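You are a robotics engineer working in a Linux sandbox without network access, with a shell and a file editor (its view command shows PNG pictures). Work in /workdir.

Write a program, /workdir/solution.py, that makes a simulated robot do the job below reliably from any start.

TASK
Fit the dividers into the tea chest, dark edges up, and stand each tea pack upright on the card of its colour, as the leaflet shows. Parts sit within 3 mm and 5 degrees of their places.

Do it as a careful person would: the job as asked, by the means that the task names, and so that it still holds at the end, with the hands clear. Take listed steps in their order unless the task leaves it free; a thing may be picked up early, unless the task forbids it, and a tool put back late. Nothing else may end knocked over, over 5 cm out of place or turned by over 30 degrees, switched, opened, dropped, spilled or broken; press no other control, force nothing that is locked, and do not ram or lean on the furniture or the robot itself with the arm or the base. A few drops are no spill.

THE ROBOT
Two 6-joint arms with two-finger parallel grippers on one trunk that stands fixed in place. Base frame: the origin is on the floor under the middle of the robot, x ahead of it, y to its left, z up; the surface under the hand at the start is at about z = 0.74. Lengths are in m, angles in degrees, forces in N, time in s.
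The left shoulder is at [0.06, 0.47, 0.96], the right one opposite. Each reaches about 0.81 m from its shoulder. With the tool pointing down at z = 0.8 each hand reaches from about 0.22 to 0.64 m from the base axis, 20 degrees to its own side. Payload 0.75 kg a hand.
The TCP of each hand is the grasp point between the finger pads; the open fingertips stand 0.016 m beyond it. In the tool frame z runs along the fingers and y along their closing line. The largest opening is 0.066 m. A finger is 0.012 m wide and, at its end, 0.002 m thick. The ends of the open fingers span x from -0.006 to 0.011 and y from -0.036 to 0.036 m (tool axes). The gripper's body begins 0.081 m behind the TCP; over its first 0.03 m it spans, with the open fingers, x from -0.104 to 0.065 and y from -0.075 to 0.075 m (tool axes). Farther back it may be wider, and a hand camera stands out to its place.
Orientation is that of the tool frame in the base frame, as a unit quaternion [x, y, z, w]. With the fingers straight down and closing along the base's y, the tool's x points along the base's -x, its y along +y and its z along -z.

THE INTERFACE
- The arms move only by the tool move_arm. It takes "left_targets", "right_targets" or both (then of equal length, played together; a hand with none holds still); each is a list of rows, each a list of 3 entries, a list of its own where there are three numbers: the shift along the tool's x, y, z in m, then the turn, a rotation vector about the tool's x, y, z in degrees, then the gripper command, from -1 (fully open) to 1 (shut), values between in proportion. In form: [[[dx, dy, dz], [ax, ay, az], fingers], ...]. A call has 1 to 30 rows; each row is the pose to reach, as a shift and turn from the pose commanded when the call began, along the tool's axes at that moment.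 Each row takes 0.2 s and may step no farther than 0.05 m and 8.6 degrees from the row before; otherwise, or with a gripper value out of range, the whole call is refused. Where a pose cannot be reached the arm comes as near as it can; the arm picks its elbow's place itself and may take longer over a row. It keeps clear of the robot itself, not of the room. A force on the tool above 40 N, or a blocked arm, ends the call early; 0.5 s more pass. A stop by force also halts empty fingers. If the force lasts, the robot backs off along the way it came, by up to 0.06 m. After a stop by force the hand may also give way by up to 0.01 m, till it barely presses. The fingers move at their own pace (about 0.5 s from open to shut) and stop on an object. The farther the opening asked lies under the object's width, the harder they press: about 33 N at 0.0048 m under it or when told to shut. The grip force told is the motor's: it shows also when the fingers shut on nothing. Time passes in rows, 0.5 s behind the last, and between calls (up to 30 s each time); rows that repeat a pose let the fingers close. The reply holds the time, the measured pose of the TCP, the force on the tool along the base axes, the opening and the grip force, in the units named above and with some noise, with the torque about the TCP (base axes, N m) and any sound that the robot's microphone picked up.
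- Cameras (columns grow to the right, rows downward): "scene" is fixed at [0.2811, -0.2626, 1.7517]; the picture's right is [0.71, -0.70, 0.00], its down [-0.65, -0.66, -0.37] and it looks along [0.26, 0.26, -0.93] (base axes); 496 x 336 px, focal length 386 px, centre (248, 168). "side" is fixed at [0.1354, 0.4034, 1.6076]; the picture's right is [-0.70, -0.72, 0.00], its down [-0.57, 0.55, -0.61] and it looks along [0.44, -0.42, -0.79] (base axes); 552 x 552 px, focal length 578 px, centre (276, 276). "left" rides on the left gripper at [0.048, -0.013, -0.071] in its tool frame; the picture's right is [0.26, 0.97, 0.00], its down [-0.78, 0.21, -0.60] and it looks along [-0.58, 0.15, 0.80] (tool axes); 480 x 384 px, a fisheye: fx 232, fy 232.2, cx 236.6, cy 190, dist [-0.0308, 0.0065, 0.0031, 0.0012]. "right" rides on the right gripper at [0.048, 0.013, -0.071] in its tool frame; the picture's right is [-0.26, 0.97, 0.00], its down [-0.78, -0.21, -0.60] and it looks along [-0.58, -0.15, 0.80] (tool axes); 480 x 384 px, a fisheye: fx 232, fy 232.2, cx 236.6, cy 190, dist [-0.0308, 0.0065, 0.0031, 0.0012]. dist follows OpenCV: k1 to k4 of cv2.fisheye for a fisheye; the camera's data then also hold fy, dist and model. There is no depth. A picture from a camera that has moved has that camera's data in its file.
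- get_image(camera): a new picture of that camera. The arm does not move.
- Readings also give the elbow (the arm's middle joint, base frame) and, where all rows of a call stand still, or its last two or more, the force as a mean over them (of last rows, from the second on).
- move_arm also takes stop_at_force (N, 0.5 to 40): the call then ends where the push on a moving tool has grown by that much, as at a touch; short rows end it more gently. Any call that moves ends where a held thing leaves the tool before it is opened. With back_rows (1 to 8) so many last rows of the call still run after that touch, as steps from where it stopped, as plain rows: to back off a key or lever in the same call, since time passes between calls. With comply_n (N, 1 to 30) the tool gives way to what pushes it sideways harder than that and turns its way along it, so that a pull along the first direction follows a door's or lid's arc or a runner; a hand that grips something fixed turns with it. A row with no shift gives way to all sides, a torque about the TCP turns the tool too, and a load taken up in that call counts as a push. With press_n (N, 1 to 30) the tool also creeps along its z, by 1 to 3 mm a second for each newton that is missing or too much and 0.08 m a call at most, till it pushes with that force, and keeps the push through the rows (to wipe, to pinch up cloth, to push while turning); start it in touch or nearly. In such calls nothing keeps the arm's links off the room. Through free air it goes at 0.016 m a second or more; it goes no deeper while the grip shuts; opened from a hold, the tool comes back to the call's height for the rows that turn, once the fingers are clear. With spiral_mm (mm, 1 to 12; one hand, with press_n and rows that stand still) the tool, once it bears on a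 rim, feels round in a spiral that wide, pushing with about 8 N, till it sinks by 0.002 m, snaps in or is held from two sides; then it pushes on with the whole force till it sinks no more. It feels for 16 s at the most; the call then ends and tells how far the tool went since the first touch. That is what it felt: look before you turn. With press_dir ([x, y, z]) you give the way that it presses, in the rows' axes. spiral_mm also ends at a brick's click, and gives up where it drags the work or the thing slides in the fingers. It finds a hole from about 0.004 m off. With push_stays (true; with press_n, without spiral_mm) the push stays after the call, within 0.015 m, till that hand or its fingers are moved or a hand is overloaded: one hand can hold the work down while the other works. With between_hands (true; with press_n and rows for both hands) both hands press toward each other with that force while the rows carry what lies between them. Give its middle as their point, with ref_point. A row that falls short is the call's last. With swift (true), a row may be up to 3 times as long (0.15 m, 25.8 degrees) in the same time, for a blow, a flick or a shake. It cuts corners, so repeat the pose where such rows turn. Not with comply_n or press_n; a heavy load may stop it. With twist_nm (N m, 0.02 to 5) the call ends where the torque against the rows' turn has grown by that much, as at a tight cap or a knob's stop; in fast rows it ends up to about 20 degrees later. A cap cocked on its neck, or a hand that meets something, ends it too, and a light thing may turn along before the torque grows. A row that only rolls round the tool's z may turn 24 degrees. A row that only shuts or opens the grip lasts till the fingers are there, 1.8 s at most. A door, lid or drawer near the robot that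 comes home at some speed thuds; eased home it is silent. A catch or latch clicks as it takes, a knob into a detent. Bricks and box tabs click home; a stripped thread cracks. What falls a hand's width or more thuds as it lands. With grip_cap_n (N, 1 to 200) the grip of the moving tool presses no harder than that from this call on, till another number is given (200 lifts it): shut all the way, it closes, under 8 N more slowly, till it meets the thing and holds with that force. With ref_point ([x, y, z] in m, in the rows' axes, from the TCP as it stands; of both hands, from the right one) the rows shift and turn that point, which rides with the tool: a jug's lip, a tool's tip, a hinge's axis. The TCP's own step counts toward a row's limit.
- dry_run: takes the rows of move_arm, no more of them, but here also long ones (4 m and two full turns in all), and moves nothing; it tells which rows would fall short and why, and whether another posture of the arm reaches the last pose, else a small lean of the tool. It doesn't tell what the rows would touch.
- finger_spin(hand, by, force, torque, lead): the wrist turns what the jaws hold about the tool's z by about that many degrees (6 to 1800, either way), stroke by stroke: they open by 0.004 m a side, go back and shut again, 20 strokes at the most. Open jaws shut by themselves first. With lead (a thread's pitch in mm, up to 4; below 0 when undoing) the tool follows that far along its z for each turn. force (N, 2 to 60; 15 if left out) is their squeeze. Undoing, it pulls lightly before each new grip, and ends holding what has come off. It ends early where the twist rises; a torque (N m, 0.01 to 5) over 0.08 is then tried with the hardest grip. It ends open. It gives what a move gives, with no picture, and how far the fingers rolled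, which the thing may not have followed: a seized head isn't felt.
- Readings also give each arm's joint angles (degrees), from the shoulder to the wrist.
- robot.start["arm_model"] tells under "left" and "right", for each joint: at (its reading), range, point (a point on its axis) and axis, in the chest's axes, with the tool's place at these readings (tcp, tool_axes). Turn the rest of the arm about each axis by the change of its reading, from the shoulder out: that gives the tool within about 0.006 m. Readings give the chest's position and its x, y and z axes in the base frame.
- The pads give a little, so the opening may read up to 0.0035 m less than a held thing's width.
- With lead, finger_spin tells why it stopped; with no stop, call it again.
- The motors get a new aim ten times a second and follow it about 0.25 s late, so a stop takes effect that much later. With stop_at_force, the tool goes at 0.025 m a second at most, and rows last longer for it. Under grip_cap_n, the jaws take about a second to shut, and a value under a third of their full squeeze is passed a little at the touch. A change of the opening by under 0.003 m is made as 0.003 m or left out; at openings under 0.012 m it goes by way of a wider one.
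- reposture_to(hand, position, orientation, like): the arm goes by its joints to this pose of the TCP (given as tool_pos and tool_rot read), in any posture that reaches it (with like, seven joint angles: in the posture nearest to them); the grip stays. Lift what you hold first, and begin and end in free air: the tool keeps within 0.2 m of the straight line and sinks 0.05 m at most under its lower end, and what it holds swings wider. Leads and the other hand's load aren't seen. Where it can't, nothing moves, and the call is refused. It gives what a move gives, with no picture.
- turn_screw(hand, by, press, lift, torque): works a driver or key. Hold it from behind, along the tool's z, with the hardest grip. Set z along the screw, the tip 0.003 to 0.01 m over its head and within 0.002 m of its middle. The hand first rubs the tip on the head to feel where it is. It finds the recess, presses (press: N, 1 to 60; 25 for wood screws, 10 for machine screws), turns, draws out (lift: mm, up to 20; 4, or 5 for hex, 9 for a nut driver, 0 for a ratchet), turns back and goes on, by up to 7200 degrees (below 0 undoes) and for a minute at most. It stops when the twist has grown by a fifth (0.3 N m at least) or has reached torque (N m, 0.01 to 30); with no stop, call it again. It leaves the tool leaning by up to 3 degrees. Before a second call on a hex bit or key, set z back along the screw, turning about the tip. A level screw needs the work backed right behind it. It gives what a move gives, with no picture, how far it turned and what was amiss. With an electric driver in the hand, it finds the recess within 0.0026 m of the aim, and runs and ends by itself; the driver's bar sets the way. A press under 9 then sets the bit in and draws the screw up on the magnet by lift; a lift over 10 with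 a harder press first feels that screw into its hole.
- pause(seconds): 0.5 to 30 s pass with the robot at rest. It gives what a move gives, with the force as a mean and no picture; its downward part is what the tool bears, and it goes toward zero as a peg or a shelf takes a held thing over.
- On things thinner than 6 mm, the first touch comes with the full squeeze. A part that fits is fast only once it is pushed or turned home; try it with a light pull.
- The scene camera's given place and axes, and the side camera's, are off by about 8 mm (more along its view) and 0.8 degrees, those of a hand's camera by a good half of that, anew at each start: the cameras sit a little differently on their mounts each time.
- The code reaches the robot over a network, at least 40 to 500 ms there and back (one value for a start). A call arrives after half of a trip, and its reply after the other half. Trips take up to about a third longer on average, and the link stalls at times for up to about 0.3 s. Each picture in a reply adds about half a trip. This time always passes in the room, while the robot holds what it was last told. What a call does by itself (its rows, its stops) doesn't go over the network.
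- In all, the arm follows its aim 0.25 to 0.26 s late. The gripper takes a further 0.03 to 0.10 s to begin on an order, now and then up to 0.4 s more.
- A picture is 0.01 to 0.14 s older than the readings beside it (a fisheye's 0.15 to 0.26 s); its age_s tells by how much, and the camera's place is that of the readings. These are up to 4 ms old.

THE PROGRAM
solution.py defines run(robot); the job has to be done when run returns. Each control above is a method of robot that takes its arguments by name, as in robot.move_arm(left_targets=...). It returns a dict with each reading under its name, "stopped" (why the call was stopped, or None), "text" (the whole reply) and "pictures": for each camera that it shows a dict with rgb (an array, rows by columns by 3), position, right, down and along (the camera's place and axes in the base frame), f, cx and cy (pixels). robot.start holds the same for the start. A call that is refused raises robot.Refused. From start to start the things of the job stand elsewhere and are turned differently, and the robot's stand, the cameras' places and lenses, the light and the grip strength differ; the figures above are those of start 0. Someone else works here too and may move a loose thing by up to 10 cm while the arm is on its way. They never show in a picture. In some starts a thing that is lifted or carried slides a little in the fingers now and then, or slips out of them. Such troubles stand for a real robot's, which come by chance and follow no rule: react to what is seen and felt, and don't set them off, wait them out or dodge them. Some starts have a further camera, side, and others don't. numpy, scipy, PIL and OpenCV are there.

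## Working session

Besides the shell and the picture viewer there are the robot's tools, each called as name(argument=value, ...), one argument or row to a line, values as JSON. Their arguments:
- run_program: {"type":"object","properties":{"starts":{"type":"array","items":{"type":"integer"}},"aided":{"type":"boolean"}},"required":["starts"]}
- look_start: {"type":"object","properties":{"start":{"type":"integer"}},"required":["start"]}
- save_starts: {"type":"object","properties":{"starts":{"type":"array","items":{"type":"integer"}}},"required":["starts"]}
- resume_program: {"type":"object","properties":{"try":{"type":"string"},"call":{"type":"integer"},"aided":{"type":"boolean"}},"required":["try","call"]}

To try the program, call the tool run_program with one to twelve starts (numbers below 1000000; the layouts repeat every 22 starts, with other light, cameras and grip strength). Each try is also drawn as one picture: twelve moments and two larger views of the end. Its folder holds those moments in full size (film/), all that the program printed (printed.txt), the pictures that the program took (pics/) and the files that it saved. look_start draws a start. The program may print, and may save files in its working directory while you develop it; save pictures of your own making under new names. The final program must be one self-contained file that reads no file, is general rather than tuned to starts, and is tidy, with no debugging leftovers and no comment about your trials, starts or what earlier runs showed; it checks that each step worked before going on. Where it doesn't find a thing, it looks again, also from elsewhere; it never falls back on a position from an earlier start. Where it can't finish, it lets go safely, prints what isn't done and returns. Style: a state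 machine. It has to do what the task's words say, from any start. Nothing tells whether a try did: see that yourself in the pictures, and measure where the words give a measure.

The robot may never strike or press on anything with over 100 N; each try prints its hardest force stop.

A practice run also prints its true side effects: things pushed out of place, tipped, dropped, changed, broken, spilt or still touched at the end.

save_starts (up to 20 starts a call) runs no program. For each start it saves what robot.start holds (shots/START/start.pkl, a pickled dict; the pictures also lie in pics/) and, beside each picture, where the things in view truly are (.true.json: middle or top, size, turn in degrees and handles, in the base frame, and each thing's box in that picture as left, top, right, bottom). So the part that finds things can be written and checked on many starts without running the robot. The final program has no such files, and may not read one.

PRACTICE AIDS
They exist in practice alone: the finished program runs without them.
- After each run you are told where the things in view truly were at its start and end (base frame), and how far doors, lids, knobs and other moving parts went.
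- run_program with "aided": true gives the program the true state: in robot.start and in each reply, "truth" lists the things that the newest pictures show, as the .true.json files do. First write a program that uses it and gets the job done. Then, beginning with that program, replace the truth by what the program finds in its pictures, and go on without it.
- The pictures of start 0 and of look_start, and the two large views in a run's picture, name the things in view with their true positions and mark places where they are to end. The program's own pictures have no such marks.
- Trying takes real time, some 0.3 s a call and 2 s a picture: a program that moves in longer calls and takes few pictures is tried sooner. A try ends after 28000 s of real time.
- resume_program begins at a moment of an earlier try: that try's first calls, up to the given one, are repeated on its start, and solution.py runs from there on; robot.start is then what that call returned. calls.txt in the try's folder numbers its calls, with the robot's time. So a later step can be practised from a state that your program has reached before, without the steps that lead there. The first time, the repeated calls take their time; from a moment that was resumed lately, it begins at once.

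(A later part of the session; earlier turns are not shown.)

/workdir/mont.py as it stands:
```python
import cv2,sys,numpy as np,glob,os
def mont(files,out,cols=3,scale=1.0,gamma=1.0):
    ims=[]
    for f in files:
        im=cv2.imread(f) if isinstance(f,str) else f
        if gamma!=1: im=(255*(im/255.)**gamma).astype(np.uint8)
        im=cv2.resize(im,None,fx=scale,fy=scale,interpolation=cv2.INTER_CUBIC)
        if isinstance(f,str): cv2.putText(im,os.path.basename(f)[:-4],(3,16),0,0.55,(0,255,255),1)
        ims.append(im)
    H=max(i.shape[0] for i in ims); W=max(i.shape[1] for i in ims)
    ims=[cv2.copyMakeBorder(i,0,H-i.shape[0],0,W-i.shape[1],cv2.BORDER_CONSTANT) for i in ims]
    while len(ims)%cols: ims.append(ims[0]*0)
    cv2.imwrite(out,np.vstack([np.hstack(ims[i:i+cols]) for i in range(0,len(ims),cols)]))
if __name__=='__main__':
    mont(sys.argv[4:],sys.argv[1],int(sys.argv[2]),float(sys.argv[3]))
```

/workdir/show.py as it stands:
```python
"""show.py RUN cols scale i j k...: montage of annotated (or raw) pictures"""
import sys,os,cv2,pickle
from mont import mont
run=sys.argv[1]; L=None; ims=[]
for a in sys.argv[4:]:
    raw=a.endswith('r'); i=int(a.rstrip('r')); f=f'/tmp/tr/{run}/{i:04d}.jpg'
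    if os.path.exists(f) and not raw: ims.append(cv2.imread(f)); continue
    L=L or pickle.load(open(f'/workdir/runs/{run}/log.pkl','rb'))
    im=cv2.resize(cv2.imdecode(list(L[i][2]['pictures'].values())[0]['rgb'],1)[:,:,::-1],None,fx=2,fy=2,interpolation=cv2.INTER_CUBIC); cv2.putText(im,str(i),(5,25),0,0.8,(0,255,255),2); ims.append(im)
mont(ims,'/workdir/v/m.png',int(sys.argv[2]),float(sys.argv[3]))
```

```bash
cd /workdir && grep -n -A14 "STATE bring_chest" runs/046_start4/trace.txt | head -40 | cut -c1-170; grep -n -A14 "STATE bring_chest" runs/046_start5/trace.txt | head -16 | cut -c1-170;  for s in 0 3; do awk '/jolt chest \[49/{f=1} f{print; n++} n>45{exit}' runs/046_start$s/trace.txt | cut -c1-170; done
```

```text
51:  35 STATE bring_chest None t=54
52-  36    move l [485. 296. 994.] err [ 0.1  0.1 -0.2] [0.  0.1 0. ] w=66.1 F=[0.2, 0.8, -0.6]
53-  38    move r [360. -54. 872.] err [-3.5 -0.6  1.3] [ 0.   0.  -0.3] w=33.0 F=[-1.0, -2.9, 0.1]
54-  39       fit chest q=0.10 n=581 d= [0.2 2.7 2.5] [ 0.23 -0.01  0.13]
55-  39       fit chest q=0.14 n=568 d= [ 6.3 -5.9 -0.3] [ 0.1   0.56 -2.44]
56-  39       fit chest q=0.43 n=510 d= [  1.7 -13.8   2.4] [0.63 0.26 1.39]
57-  39       fit chest q=0.47 n=453 d= [ 0.  -6.4 -0.2] [-0.7  -0.08  0.  ]
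58-  39       fit chest q=0.27 n=560 d= [-0.7 16.8  2.4] [0.1  0.4  0.07]
59-  39       fit chest q=0.29 n=608 d= [-3.1  1.4 -1.2] [0.37 0.2  0.31]
60-  39       fit chest q=0.26 n=374 d= [ 0.7  1.5 -1.2] [ 0.34  0.02 -0.19]
61-  39 PRINT bring_chest: the chest is not to be seen
62-  39 STATE back_off None t=64
63-  40    FEEL r [356. -54. 873.] err [ 0.1 -0.2  0.4] [ 0.2 -0.1  0. ] w=33.0 F=[0.5, -0.5, 0.4]
64-  41    grip (41.0,) w=40.9
65-  42    move r [356. -54. 874.] err [-0.2 -0.3 -0. ] [-0.2  0.  -0. ] w=40.9 F=[0.0, -1.4, -0.2]
66:  42 STATE bring_chest None t=68
67-  43    move r [360. -54. 872.] err [-2.5 -0.4  1. ] [-0.3  0.2  0.1] w=33.0 F=[-1.7, -2.9, 0.3]
68-  44       fit chest q=0.09 n=580 d= [0.3 1.4 2.4] [ 0.05 -0.07  0.85]
69-  44       fit chest q=0.13 n=569 d= [ 4.7 -6.6  1.3] [ 0.12  0.62 -2.18]
70-  44       fit chest q=0.42 n=514 d= [  1.9 -13.8   2.4] [0.45 0.2  1.36]
71-  44       fit chest q=0.47 n=455 d= [ 0.  -6.6 -0. ] [-0.52 -0.11  0.02]
72-  44       fit chest q=0.27 n=564 d= [-0.3 16.5  1.7] [ 0.46 -0.01  0.17]
73-  44       fit chest q=0.30 n=603 d= [-3.6  0.4 -0.3] [ 0.1  -0.    0.23]
74-  44       fit chest q=0.25 n=375 d= [ 0.7  0.1 -0.1] [-0.02 -0.12 -0.2 ]
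75-  44 PRINT bring_chest: the chest is not to be seen
76-  44 STATE back_off None t=70
77-  45    FEEL r [357. -54. 873.] err [0.1 0.  0.1] [ 0.1 -0.   0. ] w=33.0 F=[-0.1, -0.8, -1.1]
78-  46    grip (41.0,) w=40.9
79-  47    move r [357. -54. 873.] err [0. 0. 0.] [0. 0. 0.] w=40.9 F=[0.1, -1.0, -1.0]
80:  47 STATE bring_chest None t=74
81-  48    move r [360. -54. 872.] err [-2.   0.3  1. ] [-0.1 -0.1  0.1] w=33.0 F=[0.1, -1.1, 0.5]
82-  49       fit chest q=0.10 n=584 d= [0.8 1.1 2.3] [-0.02  0.2   0.38]
83-  49       fit chest q=0.14 n=563 d= [ 5.3 -6.   1.6] [ 0.12  0.74 -2.21]
84-  49       fit chest q=0.42 n=514 d= [  1.6 -13.2   2.3] [0.58 0.25 1.4 ]
85-  49       fit chest q=0.48 n=459 d= [-0.2 -6.9  0.3] [-0.56  0.    0.05]
86-  49       fit chest q=0.28 n=568 d= [ 0.  15.8  1.9] [ 0.57 -0.42  0.26]
87-  49       fit chest q=0.30 n=603 d= [-3.8 -0.2  0.2] [-0.02 -0.01  0.09]
88-  49       fit chest q=0.27 n=381 d= [ 0.5  1.2 -1. ] [ 0.25 -0.21 -0.32]
89-  49 PRINT bring_chest: the chest is not to be seen
90-  49 STATE back_off None t=75
64:  47 STATE bring_chest None t=75
65-  48    move l [351. 282. 930.] err [-1.   1.1  0.9] [-0.  -0.2 -0. ] w=29.9 F=[0.2, 0.1, -1.9]
66-  50    move r [332. -24. 872.] err [ 0.2 -2.2 -0.2] [-0.1  0.3 -0.3] w=32.9 F=[-1.3, -2.5, -0.2]
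67-  51       fit chest q=0.08 n=550 d= [1.7 1.8 1.4] [ 0.09  0.27 -1.06]
68-  51       fit chest q=0.21 n=541 d= [13.2 16.6  1.1] [ 0.82 -0.16  7.75]
69-  51       fit chest q=0.44 n=483 d= [ 0.6  6.3 -0.1] [-1.   -0.07  0.72]
70-  51       fit chest q=0.40 n=474 d= [  0.1 -12.3   0. ] [-0.21 -0.15 -0.1 ]
71-  51       fit chest q=0.31 n=564 d= [-0.6 -1.9  1.9] [ 0.63 -0.17  0.25]
72-  51       fit chest q=0.24 n=513 d= [15.9  0.2 -0.8] [ 0.24 -0.17 -0.95]
73-  51       fit chest q=0.33 n=374 d= [-3.  -0.9  0.3] [-0.15  0.11  0.72]
74-  51 PRINT bring_chest: the chest is not to be seen
75-  51 STATE back_off None t=84
76-  52    FEEL r [332. -26. 872.] err [ 0.2 -0.4  0.3] [-0.  -0.1  0. ] w=32.9 F=[-1.3, -2.1, -0.3]
77-  53    grip (40.9,) w=40.9
78-  54    move r [332. -27. 872.] err [0. 0. 0.] [0. 0. 0.] w=40.9 F=[-0.2, -0.5, -0.6]
79:  54 STATE bring_chest None t=89
 308 PRINT jolt chest [49.  8.] 3
 308 STATE fit_part orange pack t=476
 308   > run
 309    move r [338.   2. 920.] err [-0.6  1.6  4.7] [ 0.5 -0.2  0.2] w=33.9 F=[-1.0, -0.9, -0.7]  at [ -8.1  -5.8 100.7] [ 0.44 -0.24  0.18]
 310       fit orange pack q=0.65 n=104 d= [ 0.4 -0.2 -0.2] [-0.    0.16  0.06]
 310       fit orange pack q=0.62 n=106 d= [ 5.4 -0.2 -0.3] [ 0.02  0.21 -0.04]
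 310       fit orange pack q=0.58 n=98 d= [ 5.  -0.1  0.5] [0.12 0.68 0.02]
 310       fit orange pack q=0.50 n=97 d= [4.9 0.  2.9] [0.14 0.65 0.16]
 310       fit orange pack q=0.61 n=106 d= [ 0.5 -0.2 -0.3] [ 0.01  0.2  -0.06]
 310       fit orange pack q=0.60 n=106 d= [ 0.5 -0.2  5.7] [ 0.02  0.21 -0.07]
 310       fit orange pack q=0.55 n=98 d= [-0.1  0.   1.3] [0.07 0.61 0.31]
 310       fit orange pack q=0.61 n=106 d= [-4.5 -0.2 -0.3] [ 0.01  0.2  -0.08]
 310       fit orange pack q=0.61 n=106 d= [-4.5 -0.2  5.7] [ 0.02  0.23 -0.07]
 310       fit orange pack q=0.53 n=99 d= [-4.4 -0.1  2.4] [0.02 0.01 0.14]
 310       fit chest q=0.33 n=146 d= [ 0.1 -0.  -1. ] [ 0.04 -0.06 -0.43]
 310       fit chest q=0.34 n=155 d= [ 2.1 -1.8 -3. ] [ 0.09  0.01 -0.71]
 310       fit chest q=0.21 n=732 d= [ 0.7  0.  -0.6] [ 0.35 -0.3  -0.03]
 310       fit chest q=0.27 n=604 d= [-2.4 -3.   1.2] [ 0.29 -1.07 -3.52]
 310       fit chest q=0.31 n=273 d= [18.9  2.1 -0.3] [ 0.12 -0.01  0.23]
 310       fit chest q=0.17 n=383 d= [24.7 -6.2  0.3] [ 0.18  0.11 -5.25]
 310       fit chest q=0.19 n=213 d= [-2.3 24.8 -1. ] [0.17 0.22 1.14]
 310       fit chest q=0.73 n=594 d= [ 0.3 -1.4 -0.7] [-0.46 -0.09  3.12]
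 310       fit chest q=0.50 n=73 d= [ 4.   7.6 -1. ] [ 0.12 -0.06  3.27]
 310    SEEN  [ 44.1  -5.6 102.4] [0.89 0.12 3.09]
 310   > enter
 311    move r [293.   6. 877.] err [-4.   4.4  6.7] [ 0.8 -0.4  0.4] w=33.9 F=[-2.1, -1.5, 4.4]  at [-2.9  5.7 61.9] [ 0.78 -0.47  0.43]
 312    move r [293.   6. 877.] err [-5.5  4.4  4. ] [ 0.7 -0.   0.5] w=33.9 F=[-3.3, -0.9, 5.4]  at [-5.   5.6 59.3] [ 0.65 -0.1   0.5 ]
 313    move r [293.   6. 877.] err [-5.9  4.4  3. ] [ 0.4 -0.   0.4] w=33.9 F=[-4.1, -0.3, 5.2]  at [-5.4  5.4 58.3] [ 0.44 -0.09  0.43]
 314    move r [293.   6. 877.] err [-6.   4.1  2.3] [0.5 0.1 0.7] w=33.9 F=[-5.6, -0.4, 6.0]  at [-5.7  5.2 57.6] [0.47 0.02 0.69]
 315       fit orange pack q=0.27 n=103 d= [ 1.3  0.4 -0.5] [ 0.09 -0.59 -0.55]
 315       fit orange pack q=0.33 n=99 d= [3.  0.  0.1] [-0.08 -3.36 -0.72]
 315       fit orange pack q=0.31 n=117 d= [ 16.6   0.4 -12.3] [ -0.22 -11.35  -0.53]
 315       fit orange pack q=0.34 n=95 d= [ 1.6  0.2 -2.2] [-0.19 -5.87 -0.4 ]
 315       fit orange pack q=0.24 n=96 d= [-2.5  0.6 -0.1] [ 0.31 -0.72 -0.5 ]
 315       fit orange pack q=0.24 n=77 d= [-14.1   0.2  -2.1] [-0.2  10.53 -0.4 ]
 315       fit orange pack q=0.30 n=111 d= [12.1  0.4 -6.4] [ -0.18 -11.5   -0.51]
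 315       fit orange pack q=0.37 n=106 d= [-5.9  0.3  2.6] [ 0.2   2.13 -0.76]
 315       fit orange pack q=0.30 n=94 d= [-4.3  0.5 -3. ] [-0.15  3.14 -0.55]
 315       fit orange pack q=0.29 n=84 d= [-11.2   0.4   1. ] [-0.09  9.54 -0.5 ]
 315       fit chest q=0.85 n=119 d= [0.  0.5 0.2] [0.08 0.17 0.15]
 315       fit chest q=0.86 n=118 d= [-0.4  0.8  0.3] [0.21 0.46 0.15]
 315    SEEN  [-6.3  5.4 59.8] [ 0.37  1.87 -0.31]
 316    move r [292.   6. 873.] err [-6.1  4.4  2.7] [0.5 0.1 0.6] w=33.9 F=[-7.7, -1.0, 10.2]  at [-5.7  5.5 55.9] [0.52 0.06 0.55]
 317    move r [292.   6. 873.] err [-6.   3.9  2.2] [0.4 0.1 0.6] w=33.9 F=[-6.4, -0.7, 8.8]  at [-5.7  4.8 55.4] [0.37 0.06 0.62]
 318    move r [292.   6. 873.] err [-5.7  3.4  1.7] [ 0.3 -0.   0.6] w=33.9 F=[-8.3, -0.5, 9.9]  at [-5.3  4.2 54.9] [ 0.26 -0.04  0.59]
 319    move r [292.   6. 873.] err [-5.4  3.1  1.4] [ 0.  -0.   0.5] w=33.9 F=[-7.3, -0.1, 10.0]  at [-5.1  3.6 54.6] [ 0.04 -0.04  0.5 ]
 321 PRINT jolt chest [49.  7.] 10
 321 STATE fit_part orange pack t=514
 321   > run
 322    move r [334.  -9. 913.] err [-0.8  2.1  4.6] [ 0.6 -0.   0.3] w=34.0 F=[-0.6, 0.3, -0.6]  at [ -8.3  -5.1 100.6] [ 0.59 -0.13  0.31]
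 323       fit orange pack q=0.77 n=99 d= [0.5 0.2 0.4] [ 0.31  0.01 -0.09]
 323       fit orange pack q=0.78 n=100 d= [5.5 0.2 0.5] [ 0.36  0.03 -0.15]
 323       fit orange pack q=0.78 n=100 d= [5.5 0.2 6.4] [ 0.35  0.01 -0.14]
 323       fit orange pack q=0.46 n=91 d= [ 5.4  0.4 -2.6] [0.47 0.21 0.01]
 323       fit orange pack q=0.79 n=99 d= [-0.1  0.5  1. ] [0.67 0.83 0.11]
 323       fit orange pack q=0.79 n=99 d= [-0.1  0.5  7. ] [0.67 0.82 0.13]
 323       fit orange pack q=0.44 n=92 d= [ 0.4  0.4 -0.3] [0.46 0.26 0.04]
 323       fit orange pack q=0.78 n=99 d= [-5.1  0.5  1. ] [0.68 0.86 0.09]
 323       fit orange pack q=0.79 n=99 d= [-5.1  0.5  7. ] [0.68 0.84 0.1 ]
 323       fit orange pack q=0.43 n=96 d= [-4.7  0.4  3.8] [0.43 0.32 0.01]
 323       fit chest q=0.15 n=106 d= [ 0.2 -2.1  0.2] [-0.06  0.01  0.  ]
 323       fit chest q=0.18 n=121 d= [ 7.  -4.3  1.1] [-0.2  -0.05 -0.36]
 323       fit chest q=0.11 n=571 d= [ 3.2  1.5 -0. ] [ 0.06  0.24 -1.61]
 323       fit chest q=0.24 n=468 d= [-5.4 -5.2  0.4] [ 0.07 -0.25 -9.33]
 323       fit chest q=0.15 n=78 d= [-4.1 17.6 -0.8] [-0.05 -0.01 -1.27]
 323       fit chest q=0.14 n=642 d= [-0.3 -0.2  1.9] [ 0.08 -0.28  2.92]
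 323       fit chest q=0.18 n=696 d= [10.4  5.8  0.4] [1.48 0.24 3.58]
 323       fit chest q=0.09 n=584 d= [  3.6 -17.8  -3.8] [ 0.25 -0.23  0.94]
 323       fit chest q=0.71 n=566 d= [ 2.4  0.5 -0.4] [ 0.11  0.22 -0.02]
 323    SEEN  [ 39.5  -7.3 102.1] [ 0.44  0.12 10.43]
 323   > enter
 324    move r [293.  -0. 871.] err [-2.5  4.5  6.7] [ 1.  -0.1  0.1] w=34.0 F=[-0.9, -2.2, 2.0]  at [-2.2  5.7 61.9] [ 0.97 -0.16  0.07]
 325    move r [293.  -0. 871.] err [-3.3  4.1  4.4] [ 0.9 -0.1  0.4] w=34.0 F=[-2.6, 0.6, 3.4]  at [-3.   5.2 59.6] [ 0.85 -0.14  0.42]
 326    move r [293.  -0. 871.] err [-4.4  3.6  1.8] [0.3 0.  0.8] w=34.0 F=[-3.4, -0.7, 4.0]  at [-4.3  4.1 57. ] [0.32 0.01 0.83]
 327    move r [293.  -0. 871.] err [-5.   3.2  0.9] [ 0.6 -0.   0.2] w=34.0 F=[-4.4, -0.6, 3.2]  at [-4.9  4.  56.1] [ 0.59 -0.03  0.2 ]
 328       fit orange pack q=0.10 n=62 d= [-0.6  0.1  1.1] [-0.02  0.8  -0.11]
 328       fit orange pack q=0.22 n=95 d= [ 2.  -0.3  2.5] [ 0.   -7.42  0.43]
 328       fit orange pack q=0.21 n=87 d= [ 0.3  0.  -2.6] [ 0.1  -1.56  0.03]
 328       fit orange pack q=0.22 n=80 d= [-2.7  0.1  0.4] [ 0.04  1.71 -0.09]
 328       fit orange pack q=0.33 n=96 d= [-3.8  0.2  3.2] [-0.15 -3.88  0.08]
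 328       fit orange pack q=0.19 n=97 d= [ 1.7  0.4 -3.1] [-0.09 -1.22 -0.37]
 328       fit orange pack q=0.21 n=86 d= [-4.7  0.   3.4] [ 0.11 -1.6   0.02]
 328       fit orange pack q=0.24 n=115 d= [ 3.1 -0.9  3.8] [-0.56 -7.33  0.74]
 328       fit orange pack q=0.18 n=114 d= [ 5.1 -0.8 -4.3] [-0.37 -2.16  0.47]
 328       fit orange pack q=0.22 n=102 d= [-1.2 -1.  -5.5] [-0.36  4.41  0.72]
 328 PRINT fit_part: the orange pack is not to be seen in the hand
 328 STATE back_off orange pack t=528
 329    FEEL r [288.   3. 871.] err [-0.3 -0.   0.3] [-0.1 -0.  -0.1] w=34.0 F=[-2.0, 0.0, 0.7]  at [-5.4  3.7 55.6] [ 0.21 -0.    0.14]
 330    move r [288.   3. 907.] err [ 0.4 -0.8 -2. ] [-0.1  0.2 -0.1] w=34.0 F=[-0.2, -0.5, -1.1]  at [-5.3  2.9 89.7] [0.08 0.23 0.06]
 330 STATE fit_part orange pack t=531
 330   > run
 331    move r [285.  -9. 911.] err [ 1.1  0.7 -2.8] [-0.2  0.1 -0.1] w=34.0 F=[0.3, 1.3, -0.7]  at [-6.9 -7.6 93.2] [-0.18  0.09 -0.13]
```

```bash
cd /workdir && python3 - <<'E'
import cv2
from mont import mont
ims=[cv2.imread(f'/tmp/tr/046_start{s}/{i:04d}.jpg') for s,i in ((4,39),(5,51),(0,310),(0,315),(3,323),(3,328))]
mont(ims,'/workdir/v/m.png',3,0.6)
E
```

```text
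(no output)
```

View /workdir/v/m.png

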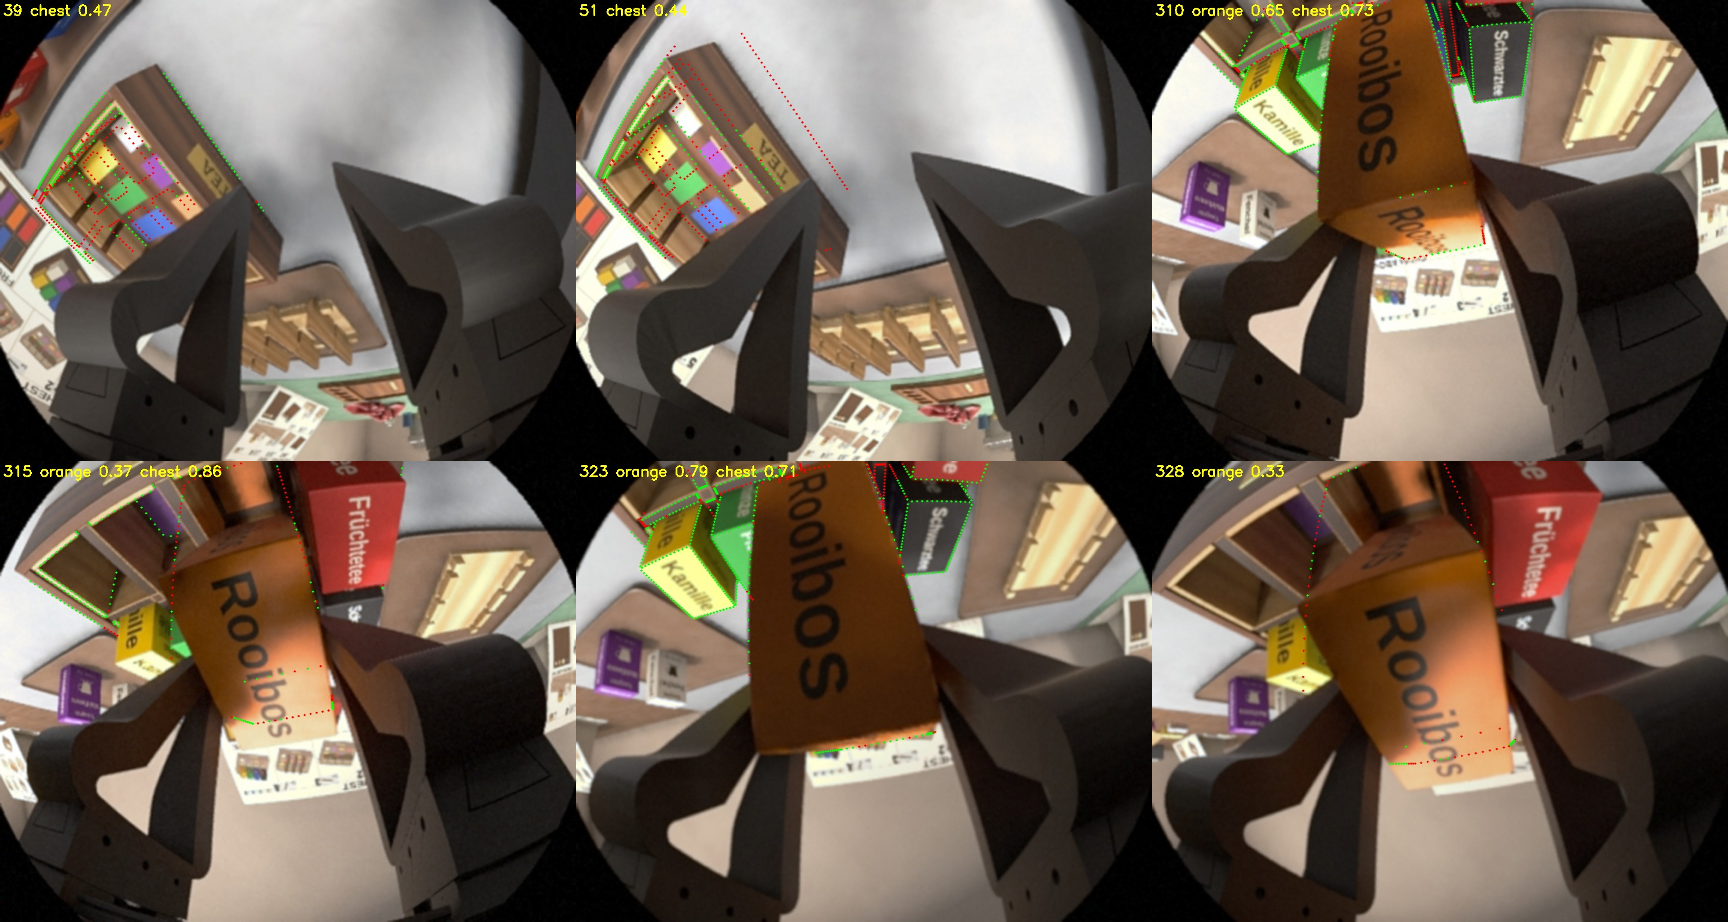

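```bash
cd /workdir && awk '/check_part: the orange pack is not where/{f=1} f{print}' runs/046_start0/trace.txt | grep -v "      fit" | cut -c1-170 | sed -n 1,100p | grep -v "TEXT"; awk '/jolt green pack/{f=1} f{print; n++} n>34{exit}' runs/046_start1/trace.txt | cut -c1-150
```

```text
 353 PRINT check_part: the orange pack is not where it was
 353 STATE back_off orange pack t=542
 354    FEEL r [300.   3. 890.] err [ 0.2 -1.6 -0.3] [-0.2  0.1 -0.1] w=65.8 F=[-1.0, -1.9, -0.3]
 355    grip (73.8,) w=65.8
 356    move r [300.   1. 890.] err [1.2 0.5 0.1] [ 0.2 -0.1  0. ] w=65.8 F=[1.1, 1.0, 0.6]
 356 STATE seek_part orange pack t=546
 357    move r [335.   2. 946.] err [ 5.9 -4.8  2.8] [-0.2 -0.3 -1.1] w=65.8 F=[-3.0, -4.9, -0.9]
 359    move r [225.  57. 936.] err [ 0.4 -2.   0.5] [-0.2  0.   0.4] w=65.8 F=[-0.3, -3.4, -0.2]
 361    move r [285. -91. 936.] err [ 5.1 -1.7  0.7] [ 0.  -0.2 -0.6] w=65.8 F=[0.5, -0.2, -0.3]
 362    SOUGHT [0.93, 0.84, 0.77] None [319.   8. 785.] up [-0.71 -0.06  0.7 ]
 362 STATE fit_packs orange pack t=553
 362 STATE pick_fallen_pack orange pack t=553
 363    move r [231.  -1. 883.] err [ 1.4 -0.5 -1.4] [-0.5 -0.1  0.1] w=65.8 F=[-1.1, 0.1, 0.8]
 364 PRINT lettering orange pack 0.3540263
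 364 PRINT grip ((50, 180), 1) 14.74343954940358
 365    move r [287.   5. 923.] err [ 6.1 -4.4  3.5] [ 0.3 -0.2 -0.7] w=53.9 F=[-2.0, -4.0, -0.4]
 367    move r [289.   6. 884.] err [-0.5 -1.3 -1.7] [-0.3 -0.1  0. ] w=53.9 F=[0.1, 0.5, 1.0]
 369    move r [289.   5. 848.] err [ 0.7 -0.8 -1.8] [-0.3 -0.1  0.1] w=53.9 F=[0.9, 0.5, 1.1]
 370    move r [289.   5. 848.] err [1.  0.4 0.4] [-0.  -0.2  0.1] w=53.9 F=[0.9, 1.9, -0.3]
 372    grip (0.0, 10) w=33.9
 373    move r [290.   5. 920.] err [ 1.8 -1.1  0.8] [ 0.  -0.3 -0. ] w=33.9 F=[-0.9, -0.2, -1.1]  at [ 26.2  -2.8 105.6] [ -0.36 -46.97  -0.45]
 373 STATE stand_pack_up orange pack t=581
 374 PRINT stand True [ 0.28 -0.28  0.74] 29.999999999999996 25.834382413985903
 375    move r [ 303. -267.  860.] err [ 4.6 -2.1 -0.3] [ 0.3 -0.2 -0.2] w=33.9 F=[1.1, 0.0, 0.3]  at [ -33.8 -286.6   42. ] [ 0.04 -0.89 25.11]
 376    move r [ 303. -267.  825.] err [ 1.  -0.5 -0.1] [0.  0.  0.1] w=33.9 F=[-0.2, 1.1, 0.2]  at [ -37.2 -285.2    7.3] [-0.14 -0.59 25.42]
 377    move r [ 303. -267.  825.] err [0.8 0.1 1.7] [ 0.3 -0.5  0. ] w=33.9 F=[2.0, 1.4, -1.6]  at [ -36.7 -284.4    8.9] [-0.04 -1.11 25.36]
 378    move r [ 303. -267.  825.] err [ 3.1  1.1 -0.3] [ 0.3 -0.4 -0.1] w=33.9 F=[-1.6, -1.0, 0.7]  at [ -34.3 -283.4    6.9] [ 0.02 -1.11 25.22]
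 379    move r [ 303. -267.  825.] err [ 1.  -0.7  0.1] [ 0.2 -0.2 -0.1] w=33.9 F=[2.1, 1.7, -1.7]  at [ -36.9 -285.2    7.4] [-0.08 -0.85 25.27]
 380    FEEL r [ 303. -267.  810.] err [ 0.5  0.3 -0.5] [-0.1 -0.2 -0. ] w=33.9 F=[-0.5, -0.1, 0.8]  at [ -37.3 -284.5   -8.1] [-0.27 -0.72 25.3 ]
 381    grip (45.9,) w=45.8
 382    move r [ 303. -267.  870.] err [ 2.2 -0.3  1.3] [ 0.2 -0.4 -0.1] w=45.8 F=[0.0, -0.7, -1.5]
 382 STATE pick_part orange pack t=597
 383    move r [ 283. -278.  897.] err [1.8 0.2 1.8] [-0.1  0.   0. ] w=53.9 F=[1.9, 1.1, 0.3]
 385    move r [ 284. -279.  849.] err [ 1.2 -4.2  0.4] [-0.1  0.1 -0.5] w=53.9 F=[1.2, 1.0, 1.1]
 386    move r [ 284. -279.  849.] err [-0.4  0.3 -0. ] [-0.1  0.2 -0. ] w=53.9 F=[-1.9, -1.1, -0.4]
 388    move r [ 283. -279.  813.] err [-1.8 -0.3 -0.8] [-0.3  0.1  0.2] w=53.9 F=[-0.2, -0.1, 0.6]
 389    move r [ 283. -279.  813.] err [ 2.5 -1.3  0.4] [ 0.1  0.  -0.3] w=53.9 F=[-0.8, -0.9, -1.3]
 390    move r [ 283. -279.  813.] err [-0.7 -2.7 -0.7] [-0.   0.1 -0. ] w=53.9 F=[1.6, 1.3, -0.9]
 391    move r [ 283. -279.  813.] err [ 0.6 -0.   0.7] [ 0.1 -0.   0.1] w=53.9 F=[-1.8, -1.8, 0.6]
 393    grip (0.0, 10) w=33.9
 394    move r [ 283. -277.  923.] err [ 0.5 -2.6  3.2] [ 0.1 -0.8 -0.5] w=33.9 F=[-1.1, 0.3, -1.4]  at [ -37.1 -286.9  101.4] [-0.08 -1.62 23.28]
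 394 STATE fit_part orange pack t=613
 394   > run
 395 PRINT fit_part: the right arm stopped: stopped in row 6 (right hand): the held thing left the tool; the commanded pose is now the measured one
 395 STATE back_off orange pack t=615
 396    FEEL r [ 286. -175.  925.] err [0.6 0.7 0.8] [-0. -0. -0.] w=0.0 F=[-0.5, 0.7, -0.8]  at [ -27.  -181.4  101.4] [-0.13 -1.03 14.46]
 397    grip (8.0,) w=8.0
 398    move r [ 287. -173.  927.] err [0.6 1.  1.7] [ 0.1  0.  -0. ] w=8.0 F=[-0.6, -0.6, -0.6]
 398 STATE seek_part orange pack t=618
 399    move r [ 328. -175.  946.] err [1.5 0.6 6.5] [ 0.8 -0.9 -0.3] w=66.1 F=[-1.9, -1.7, -0.9]
 401    move r [ 214. -126.  936.] err [3.1 4.6 8. ] [ 1.1 -0.8  0.1] w=66.1 F=[-0.1, 0.1, -0.2]
 403    move r [ 274. -274.  936.] err [3.3 4.9 7.6] [ 1.1 -0.9 -0.4] w=66.1 F=[0.3, 0.5, 0.3]
 404 PRINT seek_part: the orange pack was not found
 404 STATE back_off orange pack t=626
 405    FEEL r [ 277. -269.  944.] err [1.  0.8 2.3] [ 0.2 -0.1 -0.1] w=66.1 F=[0.4, 0.1, -1.5]
 406    grip (74.10000000000001,) w=66.1
 407    move r [ 278. -268.  946.] err [0.1 0.6 2. ] [ 0.3 -0.2 -0. ] w=66.1 F=[-0.6, 0.1, -0.4]
 407 STATE seek_part orange pack t=641
 408    move r [ 328. -175.  896.] err [2.4 2.1 6.3] [ 0.5 -0.7  0.3] w=66.1 F=[-1.9, -2.3, 0.5]
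 410    move r [ 214. -126.  886.] err [3.4 5.9 8.7] [ 1.  -0.6  0.4] w=66.1 F=[0.3, 0.8, 1.0]
 412    move r [ 274. -274.  886.] err [5.4 4.6 6.7] [ 1.  -1.1  0.1] w=66.1 F=[0.8, 1.8, -0.6]
 413 PRINT seek_part: the orange pack was not found
 413 STATE back_off orange pack t=649
 414    FEEL r [ 280. -269.  893.] err [1.1 1.1 1.7] [ 0.2 -0.2 -0. ] w=66.1 F=[-0.2, 0.2, -1.6]
 415    grip (74.10000000000001,) w=66.1
 416    move r [ 281. -268.  895.] err [1.  1.4 2. ] [ 0.2  0.  -0. ] w=66.1 F=[-0.3, 0.8, -1.6]
 416 STATE seek_part orange pack t=667
 417    move r [ 328. -175.  986.] err [-0.1  1.7  6.4] [ 0.7 -0.6  0.6] w=66.1 F=[-1.0, -2.2, -0.3]
 419    move r [ 214. -126.  976.] err [1.7 3.5 6.3] [ 0.8 -0.7  0.2] w=66.1 F=[0.6, -0.1, -0.3]
 421    move r [ 274. -274.  976.] err [2.7 2.9 7.2] [ 0.8 -1.  -0.3] w=66.1 F=[1.1, 1.0, -0.3]
 422    SOUGHT [0.84, 0.63, 0.77] None [298.  -9. 722.] up [-0.01  0.21  0.98]
 422 STATE fit_packs orange pack t=676
 422 STATE pick_part orange pack t=676
 423    move r [300.   6. 874.] err [1.1 2.4 7.4] [ 0.5 -0.4  0.2] w=54.9 F=[-1.0, -4.4, 0.6]
 425    move r [293.  10. 886.] err [1.  4.8 1.3] [ 0.3 -0.1  0. ] w=54.9 F=[0.0, 4.1, 0.7]
 427    move r [286.   9. 840.] err [ 2.2  6.8 14.7] [ 0.9 -1.5 -0. ] w=54.2 F=[-2.0, -0.8, 12.2]
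 428    move r [286.   9. 840.] err [ 2.7  6.7 14.4] [ 1.3 -1.4  0.2] w=54.2 F=[-1.8, -1.3, 14.2]
 429    move r [286.   9. 840.] err [ 3.2  6.4 14.2] [ 1.4 -1.5  0.4] w=54.2 F=[-0.8, 1.3, 15.9]
 430    FEEL r [290.  15. 854.] err [0.3 1.  1.9] [0.1 0.  0.1] w=54.9 F=[-0.3, -1.5, 2.5]
 432    move r [289.  10. 836.] err [ 2.1  8.2 18.2] [ 1.5 -1.6  0.3] w=53.9 F=[-4.1, -7.3, 17.1]
 433    FEEL r [291.  18. 854.] err [0.1 0.  1.2] [-0.1 -0.1 -0. ] w=54.2 F=[-1.8, -0.8, 6.4]
 434 PRINT pick_part: the right arm stopped: stopped in row 6 (right hand): the force on the tool passed its limit at 46 N (the readings are from after the stop); the com
 434 STATE back_off orange pack t=705
 435    FEEL r [291.  19. 855.] err [-0.2  0.9  0.5] [ 0.3 -0.1  0.2] w=53.2 F=[-1.0, -1.2, 4.4]
 436    grip (61.199999999999996,) w=60.9
 437    move r [292.  20. 870.] err [ 0.3  0.7 -3.2] [0.1 0.3 0.2] w=61.2 F=[-0.3, -0.5, -2.3]
 437 STATE seek_part orange pack t=709
 438    move r [330. -12. 986.] err [ 3.1 -2.1  2.7] [ 0.3  0.2 -0.6] w=66.1 F=[-1.8, -3.3, -0.6]
 440    move r [220.  43. 976.] err [-1.8 -0.4  2. ] [0.2 0.3 0.5] w=66.1 F=[-0.8, -3.3, -0.7]
 442    move r [ 280. -105.  976.] err [ 2.2 -0.1 -0.7] [ 0.6  0.3 -0.2] w=66.1 F=[0.5, 0.6, -0.2]
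 443 PRINT seek_part: the orange pack was not found
 443 STATE back_off orange pack t=717
 444    FEEL r [ 282. -105.  975.] err [-0.3  0.9  0.4] [0.4 0.4 0.1] w=66.1 F=[0.6, 1.4, 0.9]
 445    grip (74.10000000000001,) w=66.1
 446    move r [ 282. -104.  976.] err [-0.1  0.3  0.1] [0.4 0.4 0. ] w=66.1 F=[0.6, 0.9, -0.3]
 446 STATE seek_part orange pack t=733
 447    move r [ 314.  -40. 1046.] err [-0.  -1.4  2.6] [0.4 0.3 0.4] w=66.1 F=[-0.4, -1.9, -1.6]
 449    move r [ 218.   35. 1036.] err [-2.3 -1.1  3.3] [0.5 0.2 0.8] w=66.1 F=[-1.4, -4.6, -2.3]
 451    move r [ 280. -105. 1036.] err [ 0.9 -0.2 -0.9] [ 0.6  0.4 -0.1] w=66.1 F=[0.2, 0.9, -0.2]
 242 PRINT jolt green pack [ 42. -85.] -17
 242 STATE pick_part green pack t=381
 243    move r [ 685. -384.  897.] err [ 0.5 -2.   5.7] [ 0.2 -0.4 -0.5] w=54.0 F=[-1.8, -0.4, 0.6]
 244       fit green pack q=0.01 n=121 d= [ 0.6  0.7 -0.1] [-0.04  0.05 -0.09]
 244       fit green pack q=0.01 n=125 d= [-0.9 -8.   0.1] [-0.03  0.04  0.2 ]
 244 PRINT pick_part: the green pack is not to be seen
 244 STATE back_off green pack t=386
 245    FEEL r [ 686. -386.  903.] err [-1.   0.1  1. ] [-0.   0.2 -0.2] w=54.0 F=[-3.7, -0.5, -0.5]
 246    grip (62.0,) w=61.9
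 247    move r [ 685. -385.  903.] err [-0.2  0.  -0.1] [-0.1  0.  -0. ] w=61.9 F=[1.0, 0.1, -0.7]
 247 STATE seek_part green pack t=389
 248    move r [ 593. -399.  946.] err [-0.3  0.3 -2.1] [-0.2  0.2 -0.2] w=66.1 F=[-0.4, -0.3, -1.1]
 250    move r [ 613. -333.  936.] err [-0.5  1.1 -4.3] [-0.2  0.5  0.3] w=66.1 F=[-0.1, 0.6, -1.2]
 252    move r [ 625. -480.  936.] err [-0.3  0.2  1.5] [-0.2 -0.4 -0.3] w=66.1 F=[1.4, 0.1, 1.3]
 253 PRINT seek_part: the green pack was not found
 253 STATE back_off green pack t=398
 254    FEEL r [ 625. -480.  938.] err [-0.7 -0.1  0.3] [ 0.   0.1 -0. ] w=66.1 F=[-3.0, 0.6, -1.5]
 255    grip (74.10000000000001,) w=66.1
 256    move r [ 624. -480.  938.] err [-0.  0. -0.] [-0. -0.  0.] w=66.1 F=[0.4, 0.0, -0.4]
 256 STATE seek_part green pack t=414
 257    move r [ 608. -397.  896.] err [0.4 0.  6.4] [ 0.2 -0.4  0.3] w=66.1 F=[-5.0, 0.0, -0.3]
 259    move r [ 613. -333.  886.] err [ 0.4  1.6 -3.9] [0.2 0.3 0.3] w=66.1 F=[4.9, 0.8, -0.5]
 261    move r [ 641. -480.  886.] err [0.8 0.1 5.7] [-0.3 -0.3 -0.6] w=66.1 F=[-4.2, 0.6, -0.3]
 262 PRINT seek_part: the green pack was not found
 262 STATE back_off green pack t=423
 263    FEEL r [ 642. -480.  892.] err [ 1.  -0.4 -0. ] [ 0.  -0.3 -0.1] w=66.1 F=[2.8, 0.4, -0.3]
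 264    grip (74.10000000000001,) w=66.1
 265    move r [ 635. -480.  892.] err [ 1.3 -0.2 -1. ] [-0.2  0.  -0.1] w=66.1 F=[5.7, 0.3, -0.2]
 265 STATE seek_part green pack t=439
 266    move r [ 577. -401.  986.] err [-0.7 -0.2 -1. ] [-0.2  0.3  0.3] w=66.1 F=[-2.4, -0.7, -1.7]
 268    move r [ 613. -333.  976.] err [-0.9  1.2  2.6] [ 0.1 -0.   0.3] w=66.1 F=[-0.3, -1.2, -0.4]
 270    move r [ 609. -480.  976.] err [-0.1 -0.   3.1] [-0.  -0.4  0. ] w=66.1 F=[-1.1, -0.2, 0.3]
 271 PRINT seek_part: the green pack was not found
 271 STATE back_off green pack t=447
 272    FEEL r [ 609. -479.  979.] err [-0.7 -0.2  1.4] [ 0. -0. -0.] w=66.1 F=[0.4, -0.3, -0.6]
```

```bash
cd /workdir && cat tt.py; python3 tt.py 046_start0 "orange,Rooibos" 393 424 | tail -12; python3 show.py 046_start0 3 0.6 400r 402r 404r 418 420 422
```

```text
import sys,pickle
L=pickle.load(open(f'runs/{sys.argv[1]}/log.pkl','rb'))
for i in range(int(sys.argv[3]),int(sys.argv[4])+1):
    r=L[i][2]
    if isinstance(r,dict) and r['pictures']:
        print(i,*[(t['centre'],t['yaw'],t.get('tilt'),t.get('foot_top_z')) for t in r.get('truth',[]) if any(n in t['name'] for n in sys.argv[2].split(','))])
400 ([0.303, -0.305, 0.757], -111.0, 90, [0.74, 0.775])
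402 ([0.303, -0.305, 0.757], -111.0, 90, [0.74, 0.775])
404 ([0.303, -0.305, 0.757], -111.0, 90, [0.74, 0.775])
409 ([0.303, -0.305, 0.757], -111.0, 90, [0.74, 0.775])
411 ([0.303, -0.305, 0.757], -111.0, 90, [0.74, 0.775])
413 ([0.303, -0.305, 0.757], -111.0, 90, [0.74, 0.775])
418 ([0.303, -0.305, 0.757], -111.0, 90, [0.74, 0.775])
420 ([0.303, -0.305, 0.757], -111.0, 90, [0.74, 0.775])
422 ([0.303, -0.305, 0.757], -111.0, 90, [0.74, 0.775])
424 ([0.303, -0.305, 0.757], -111.0, 90, [0.74, 0.775])
```

View /workdir/v/m.png

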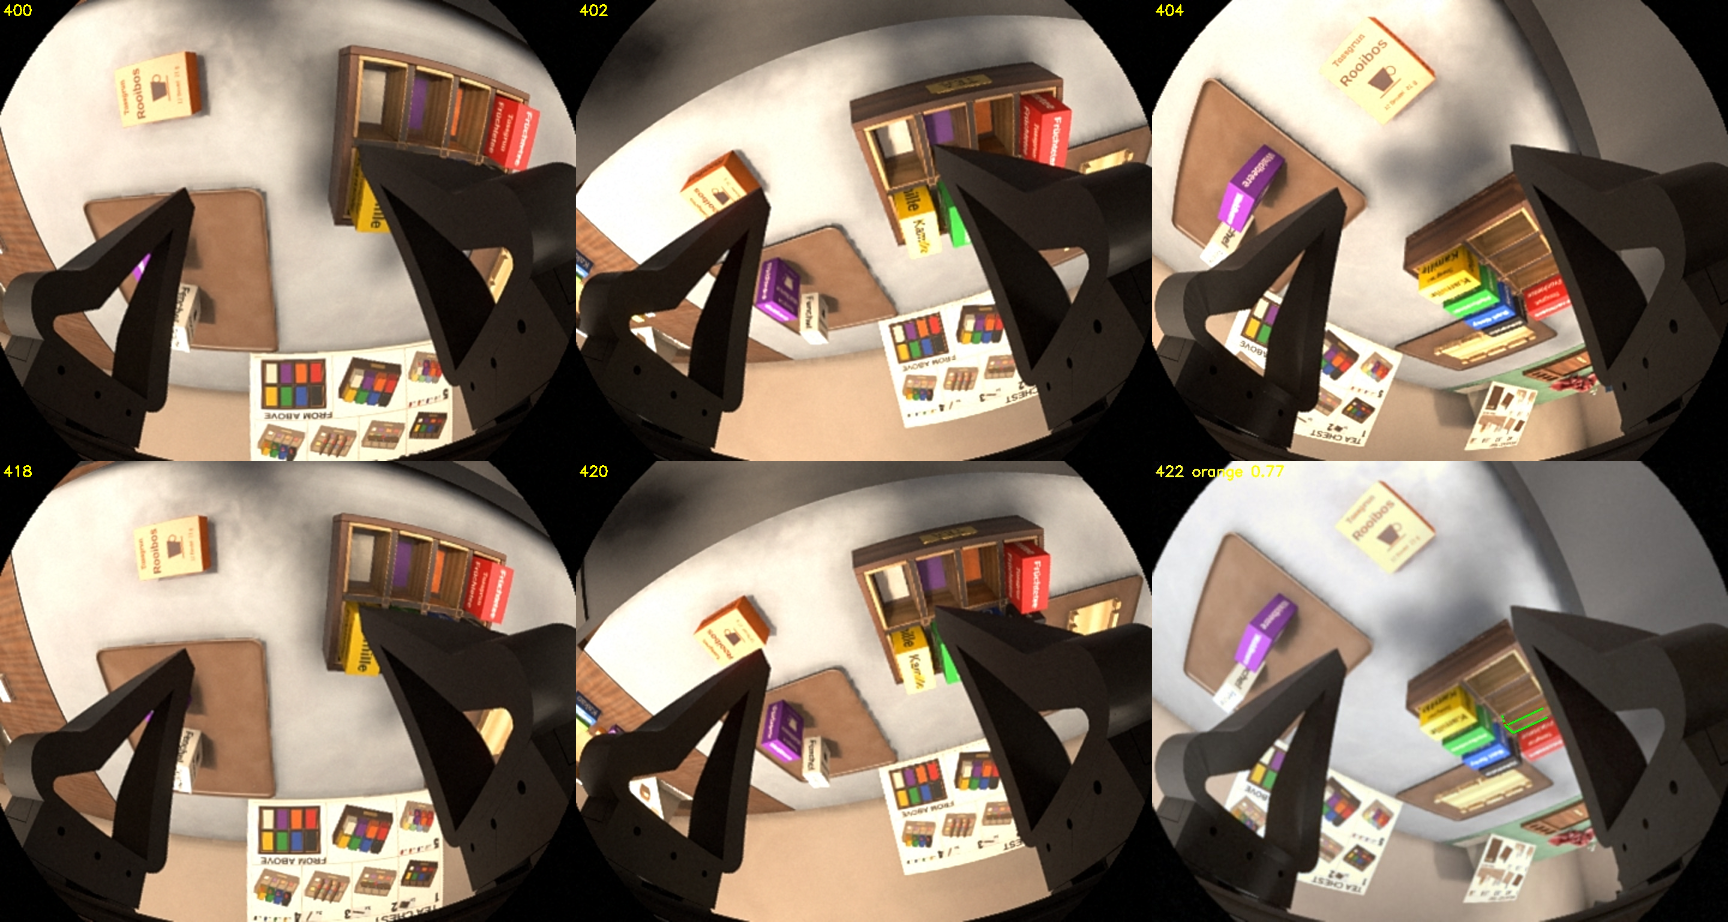

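```bash
cd /workdir && cat seeks.py; echo ------; cat t_seek.py; ls -la /tmp/*.pkl /tmp/seek* 2>/dev/null | head -20; ls runs | sed 's/_start.*//' | uniq -c | tail -22 | tr '\n' ' '
```

```text
"""collect seek cases: seeks.py RUN"""
import sys,pickle,replay,lib
from lib import np
run=sys.argv[1]; ns,rob=replay.load(run); ns['print']=lambda *a:None; out=[]
f=ns['World'].seek
def seek(w,views,part,reach):
    out.append(dict(run=run,i=rob.i,name=part.name,reach=reach,k=w.things().index(part),origin=part.origin,seat=part.seat,frames=[t.frame for t in w.things()],order=[p.colour for p in w.packs],views=[{**v.__dict__,'rgb':v.rgb.astype(np.float16)} for v in views],truth=[t for l in rob.log[rob.i-4:rob.i+1] for t in (l[2].get('truth') or [])]))
    f(w,views,part,reach)
ns['World'].seek=seek
try: ns['run'](rob)
except replay.Done: pass
pickle.dump(out,open(f'/tmp/seek/{run}.pkl','wb'))
------
import os; os.environ['OMP_NUM_THREADS']=os.environ['OPENBLAS_NUM_THREADS']='1'
from lib import *
import glob
from multiprocessing import Pool
def one(d):
    w=World(); w.packs=[next(p for p in w.packs if p.colour==c) for c in d['order']]
    for t,F in zip(w.things(),d['frames']): t.frame=F
    part=w.things()[d['k']]; part.origin=d['origin']; part.seat=d['seat']; V=[]
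    for x in d['views']:
        v=View.__new__(View); v.__dict__=x; v.rgb=v.rgb.astype(np.float32); V.append(v)
    t0=time.time(); tag=f"{d['run'][:3]}-{d['run'][9:]} {d['i']} {d['name']}"
    try: w.seek(V,part,d['reach'])
    except Setback: return 0,f'{tag} LOST {w.dev:.2f} {time.time()-t0:.0f}s'
    c=(part.frame@part.middle)[:3,3]; T=[t for t in d['truth'] if t['name'].endswith(('divider','tea pack'))]
    t=min(T,key=lambda t:np.linalg.norm(c-t['centre'])); e=np.linalg.norm(c-t['centre'])*1e3; tilt=np.degrees(np.arccos(min(1,part.frame[2,2])))
    return e<12 and abs(tilt-t['tilt'])<6 and w.dev>.75,f"{tag} {w.dev:.2f} err {e:.0f} tilt {tilt:.0f}/{t['tilt']} {t['name'][:6]} {time.time()-t0:.0f}s"
R=Pool(2).map(one,[d for f in sorted(glob.glob('/tmp/seek/*.pkl')) for d in pickle.load(open(f,'rb'))],1); print(sum(r[0] for r in R),'good of',len(R))
for r in R:
    print(r[1])
-rw-r--r-- 1 agent agent    45222 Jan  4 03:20 /tmp/fc_027_start34.pkl
-rw-r--r-- 1 agent agent    49604 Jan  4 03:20 /tmp/fc_027_start43.pkl
-rw-r--r-- 1 agent agent    39572 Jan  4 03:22 /tmp/fc_027_start46.pkl
-rw-r--r-- 1 agent agent    50242 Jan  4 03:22 /tmp/fc_027_start47.pkl
-rw-r--r-- 1 agent agent    45842 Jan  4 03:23 /tmp/fc_027_start48.pkl
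-rw-r--r-- 1 agent agent    48368 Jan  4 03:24 /tmp/fc_027_start49.pkl
-rw-r--r-- 1 agent agent    45219 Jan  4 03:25 /tmp/fc_027_start50.pkl
-rw-r--r-- 1 agent agent    51586 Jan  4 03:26 /tmp/fc_027_start51.pkl
-rw-r--r-- 1 agent agent    43933 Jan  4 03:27 /tmp/fc_027_start52.pkl
-rw-r--r-- 1 agent agent    47729 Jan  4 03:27 /tmp/fc_027_start53.pkl
-rw-r--r-- 1 agent agent    52153 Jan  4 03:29 /tmp/fc_027_start54.pkl
-rw-r--r-- 1 agent agent    48205 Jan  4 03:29 /tmp/fc_027_start55.pkl
-rw-r--r-- 1 agent agent    43305 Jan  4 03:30 /tmp/fc_034_start57.pkl
-rw-r--r-- 1 agent agent    50184 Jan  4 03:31 /tmp/fc_034_start65.pkl
-rw-r--r-- 1 agent agent 71008449 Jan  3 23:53 /tmp/first.pkl
-rw-r--r-- 1 agent agent    36642 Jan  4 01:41 /tmp/held2.pkl
-rw-r--r-- 1 agent agent    48483 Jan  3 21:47 /tmp/lag.pkl
-rw-r--r-- 1 agent agent     3044 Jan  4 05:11 /tmp/seek_new.txt

/tmp/seek:
     12 025       1 026      12 027       1 028       4 029       1 030       1 031       6 032      12 033       2 034      12 035      12 036      12 037       4 038       6 039       6 040       6 041      12 042      12 043      12 044      12 045       6 046 
```

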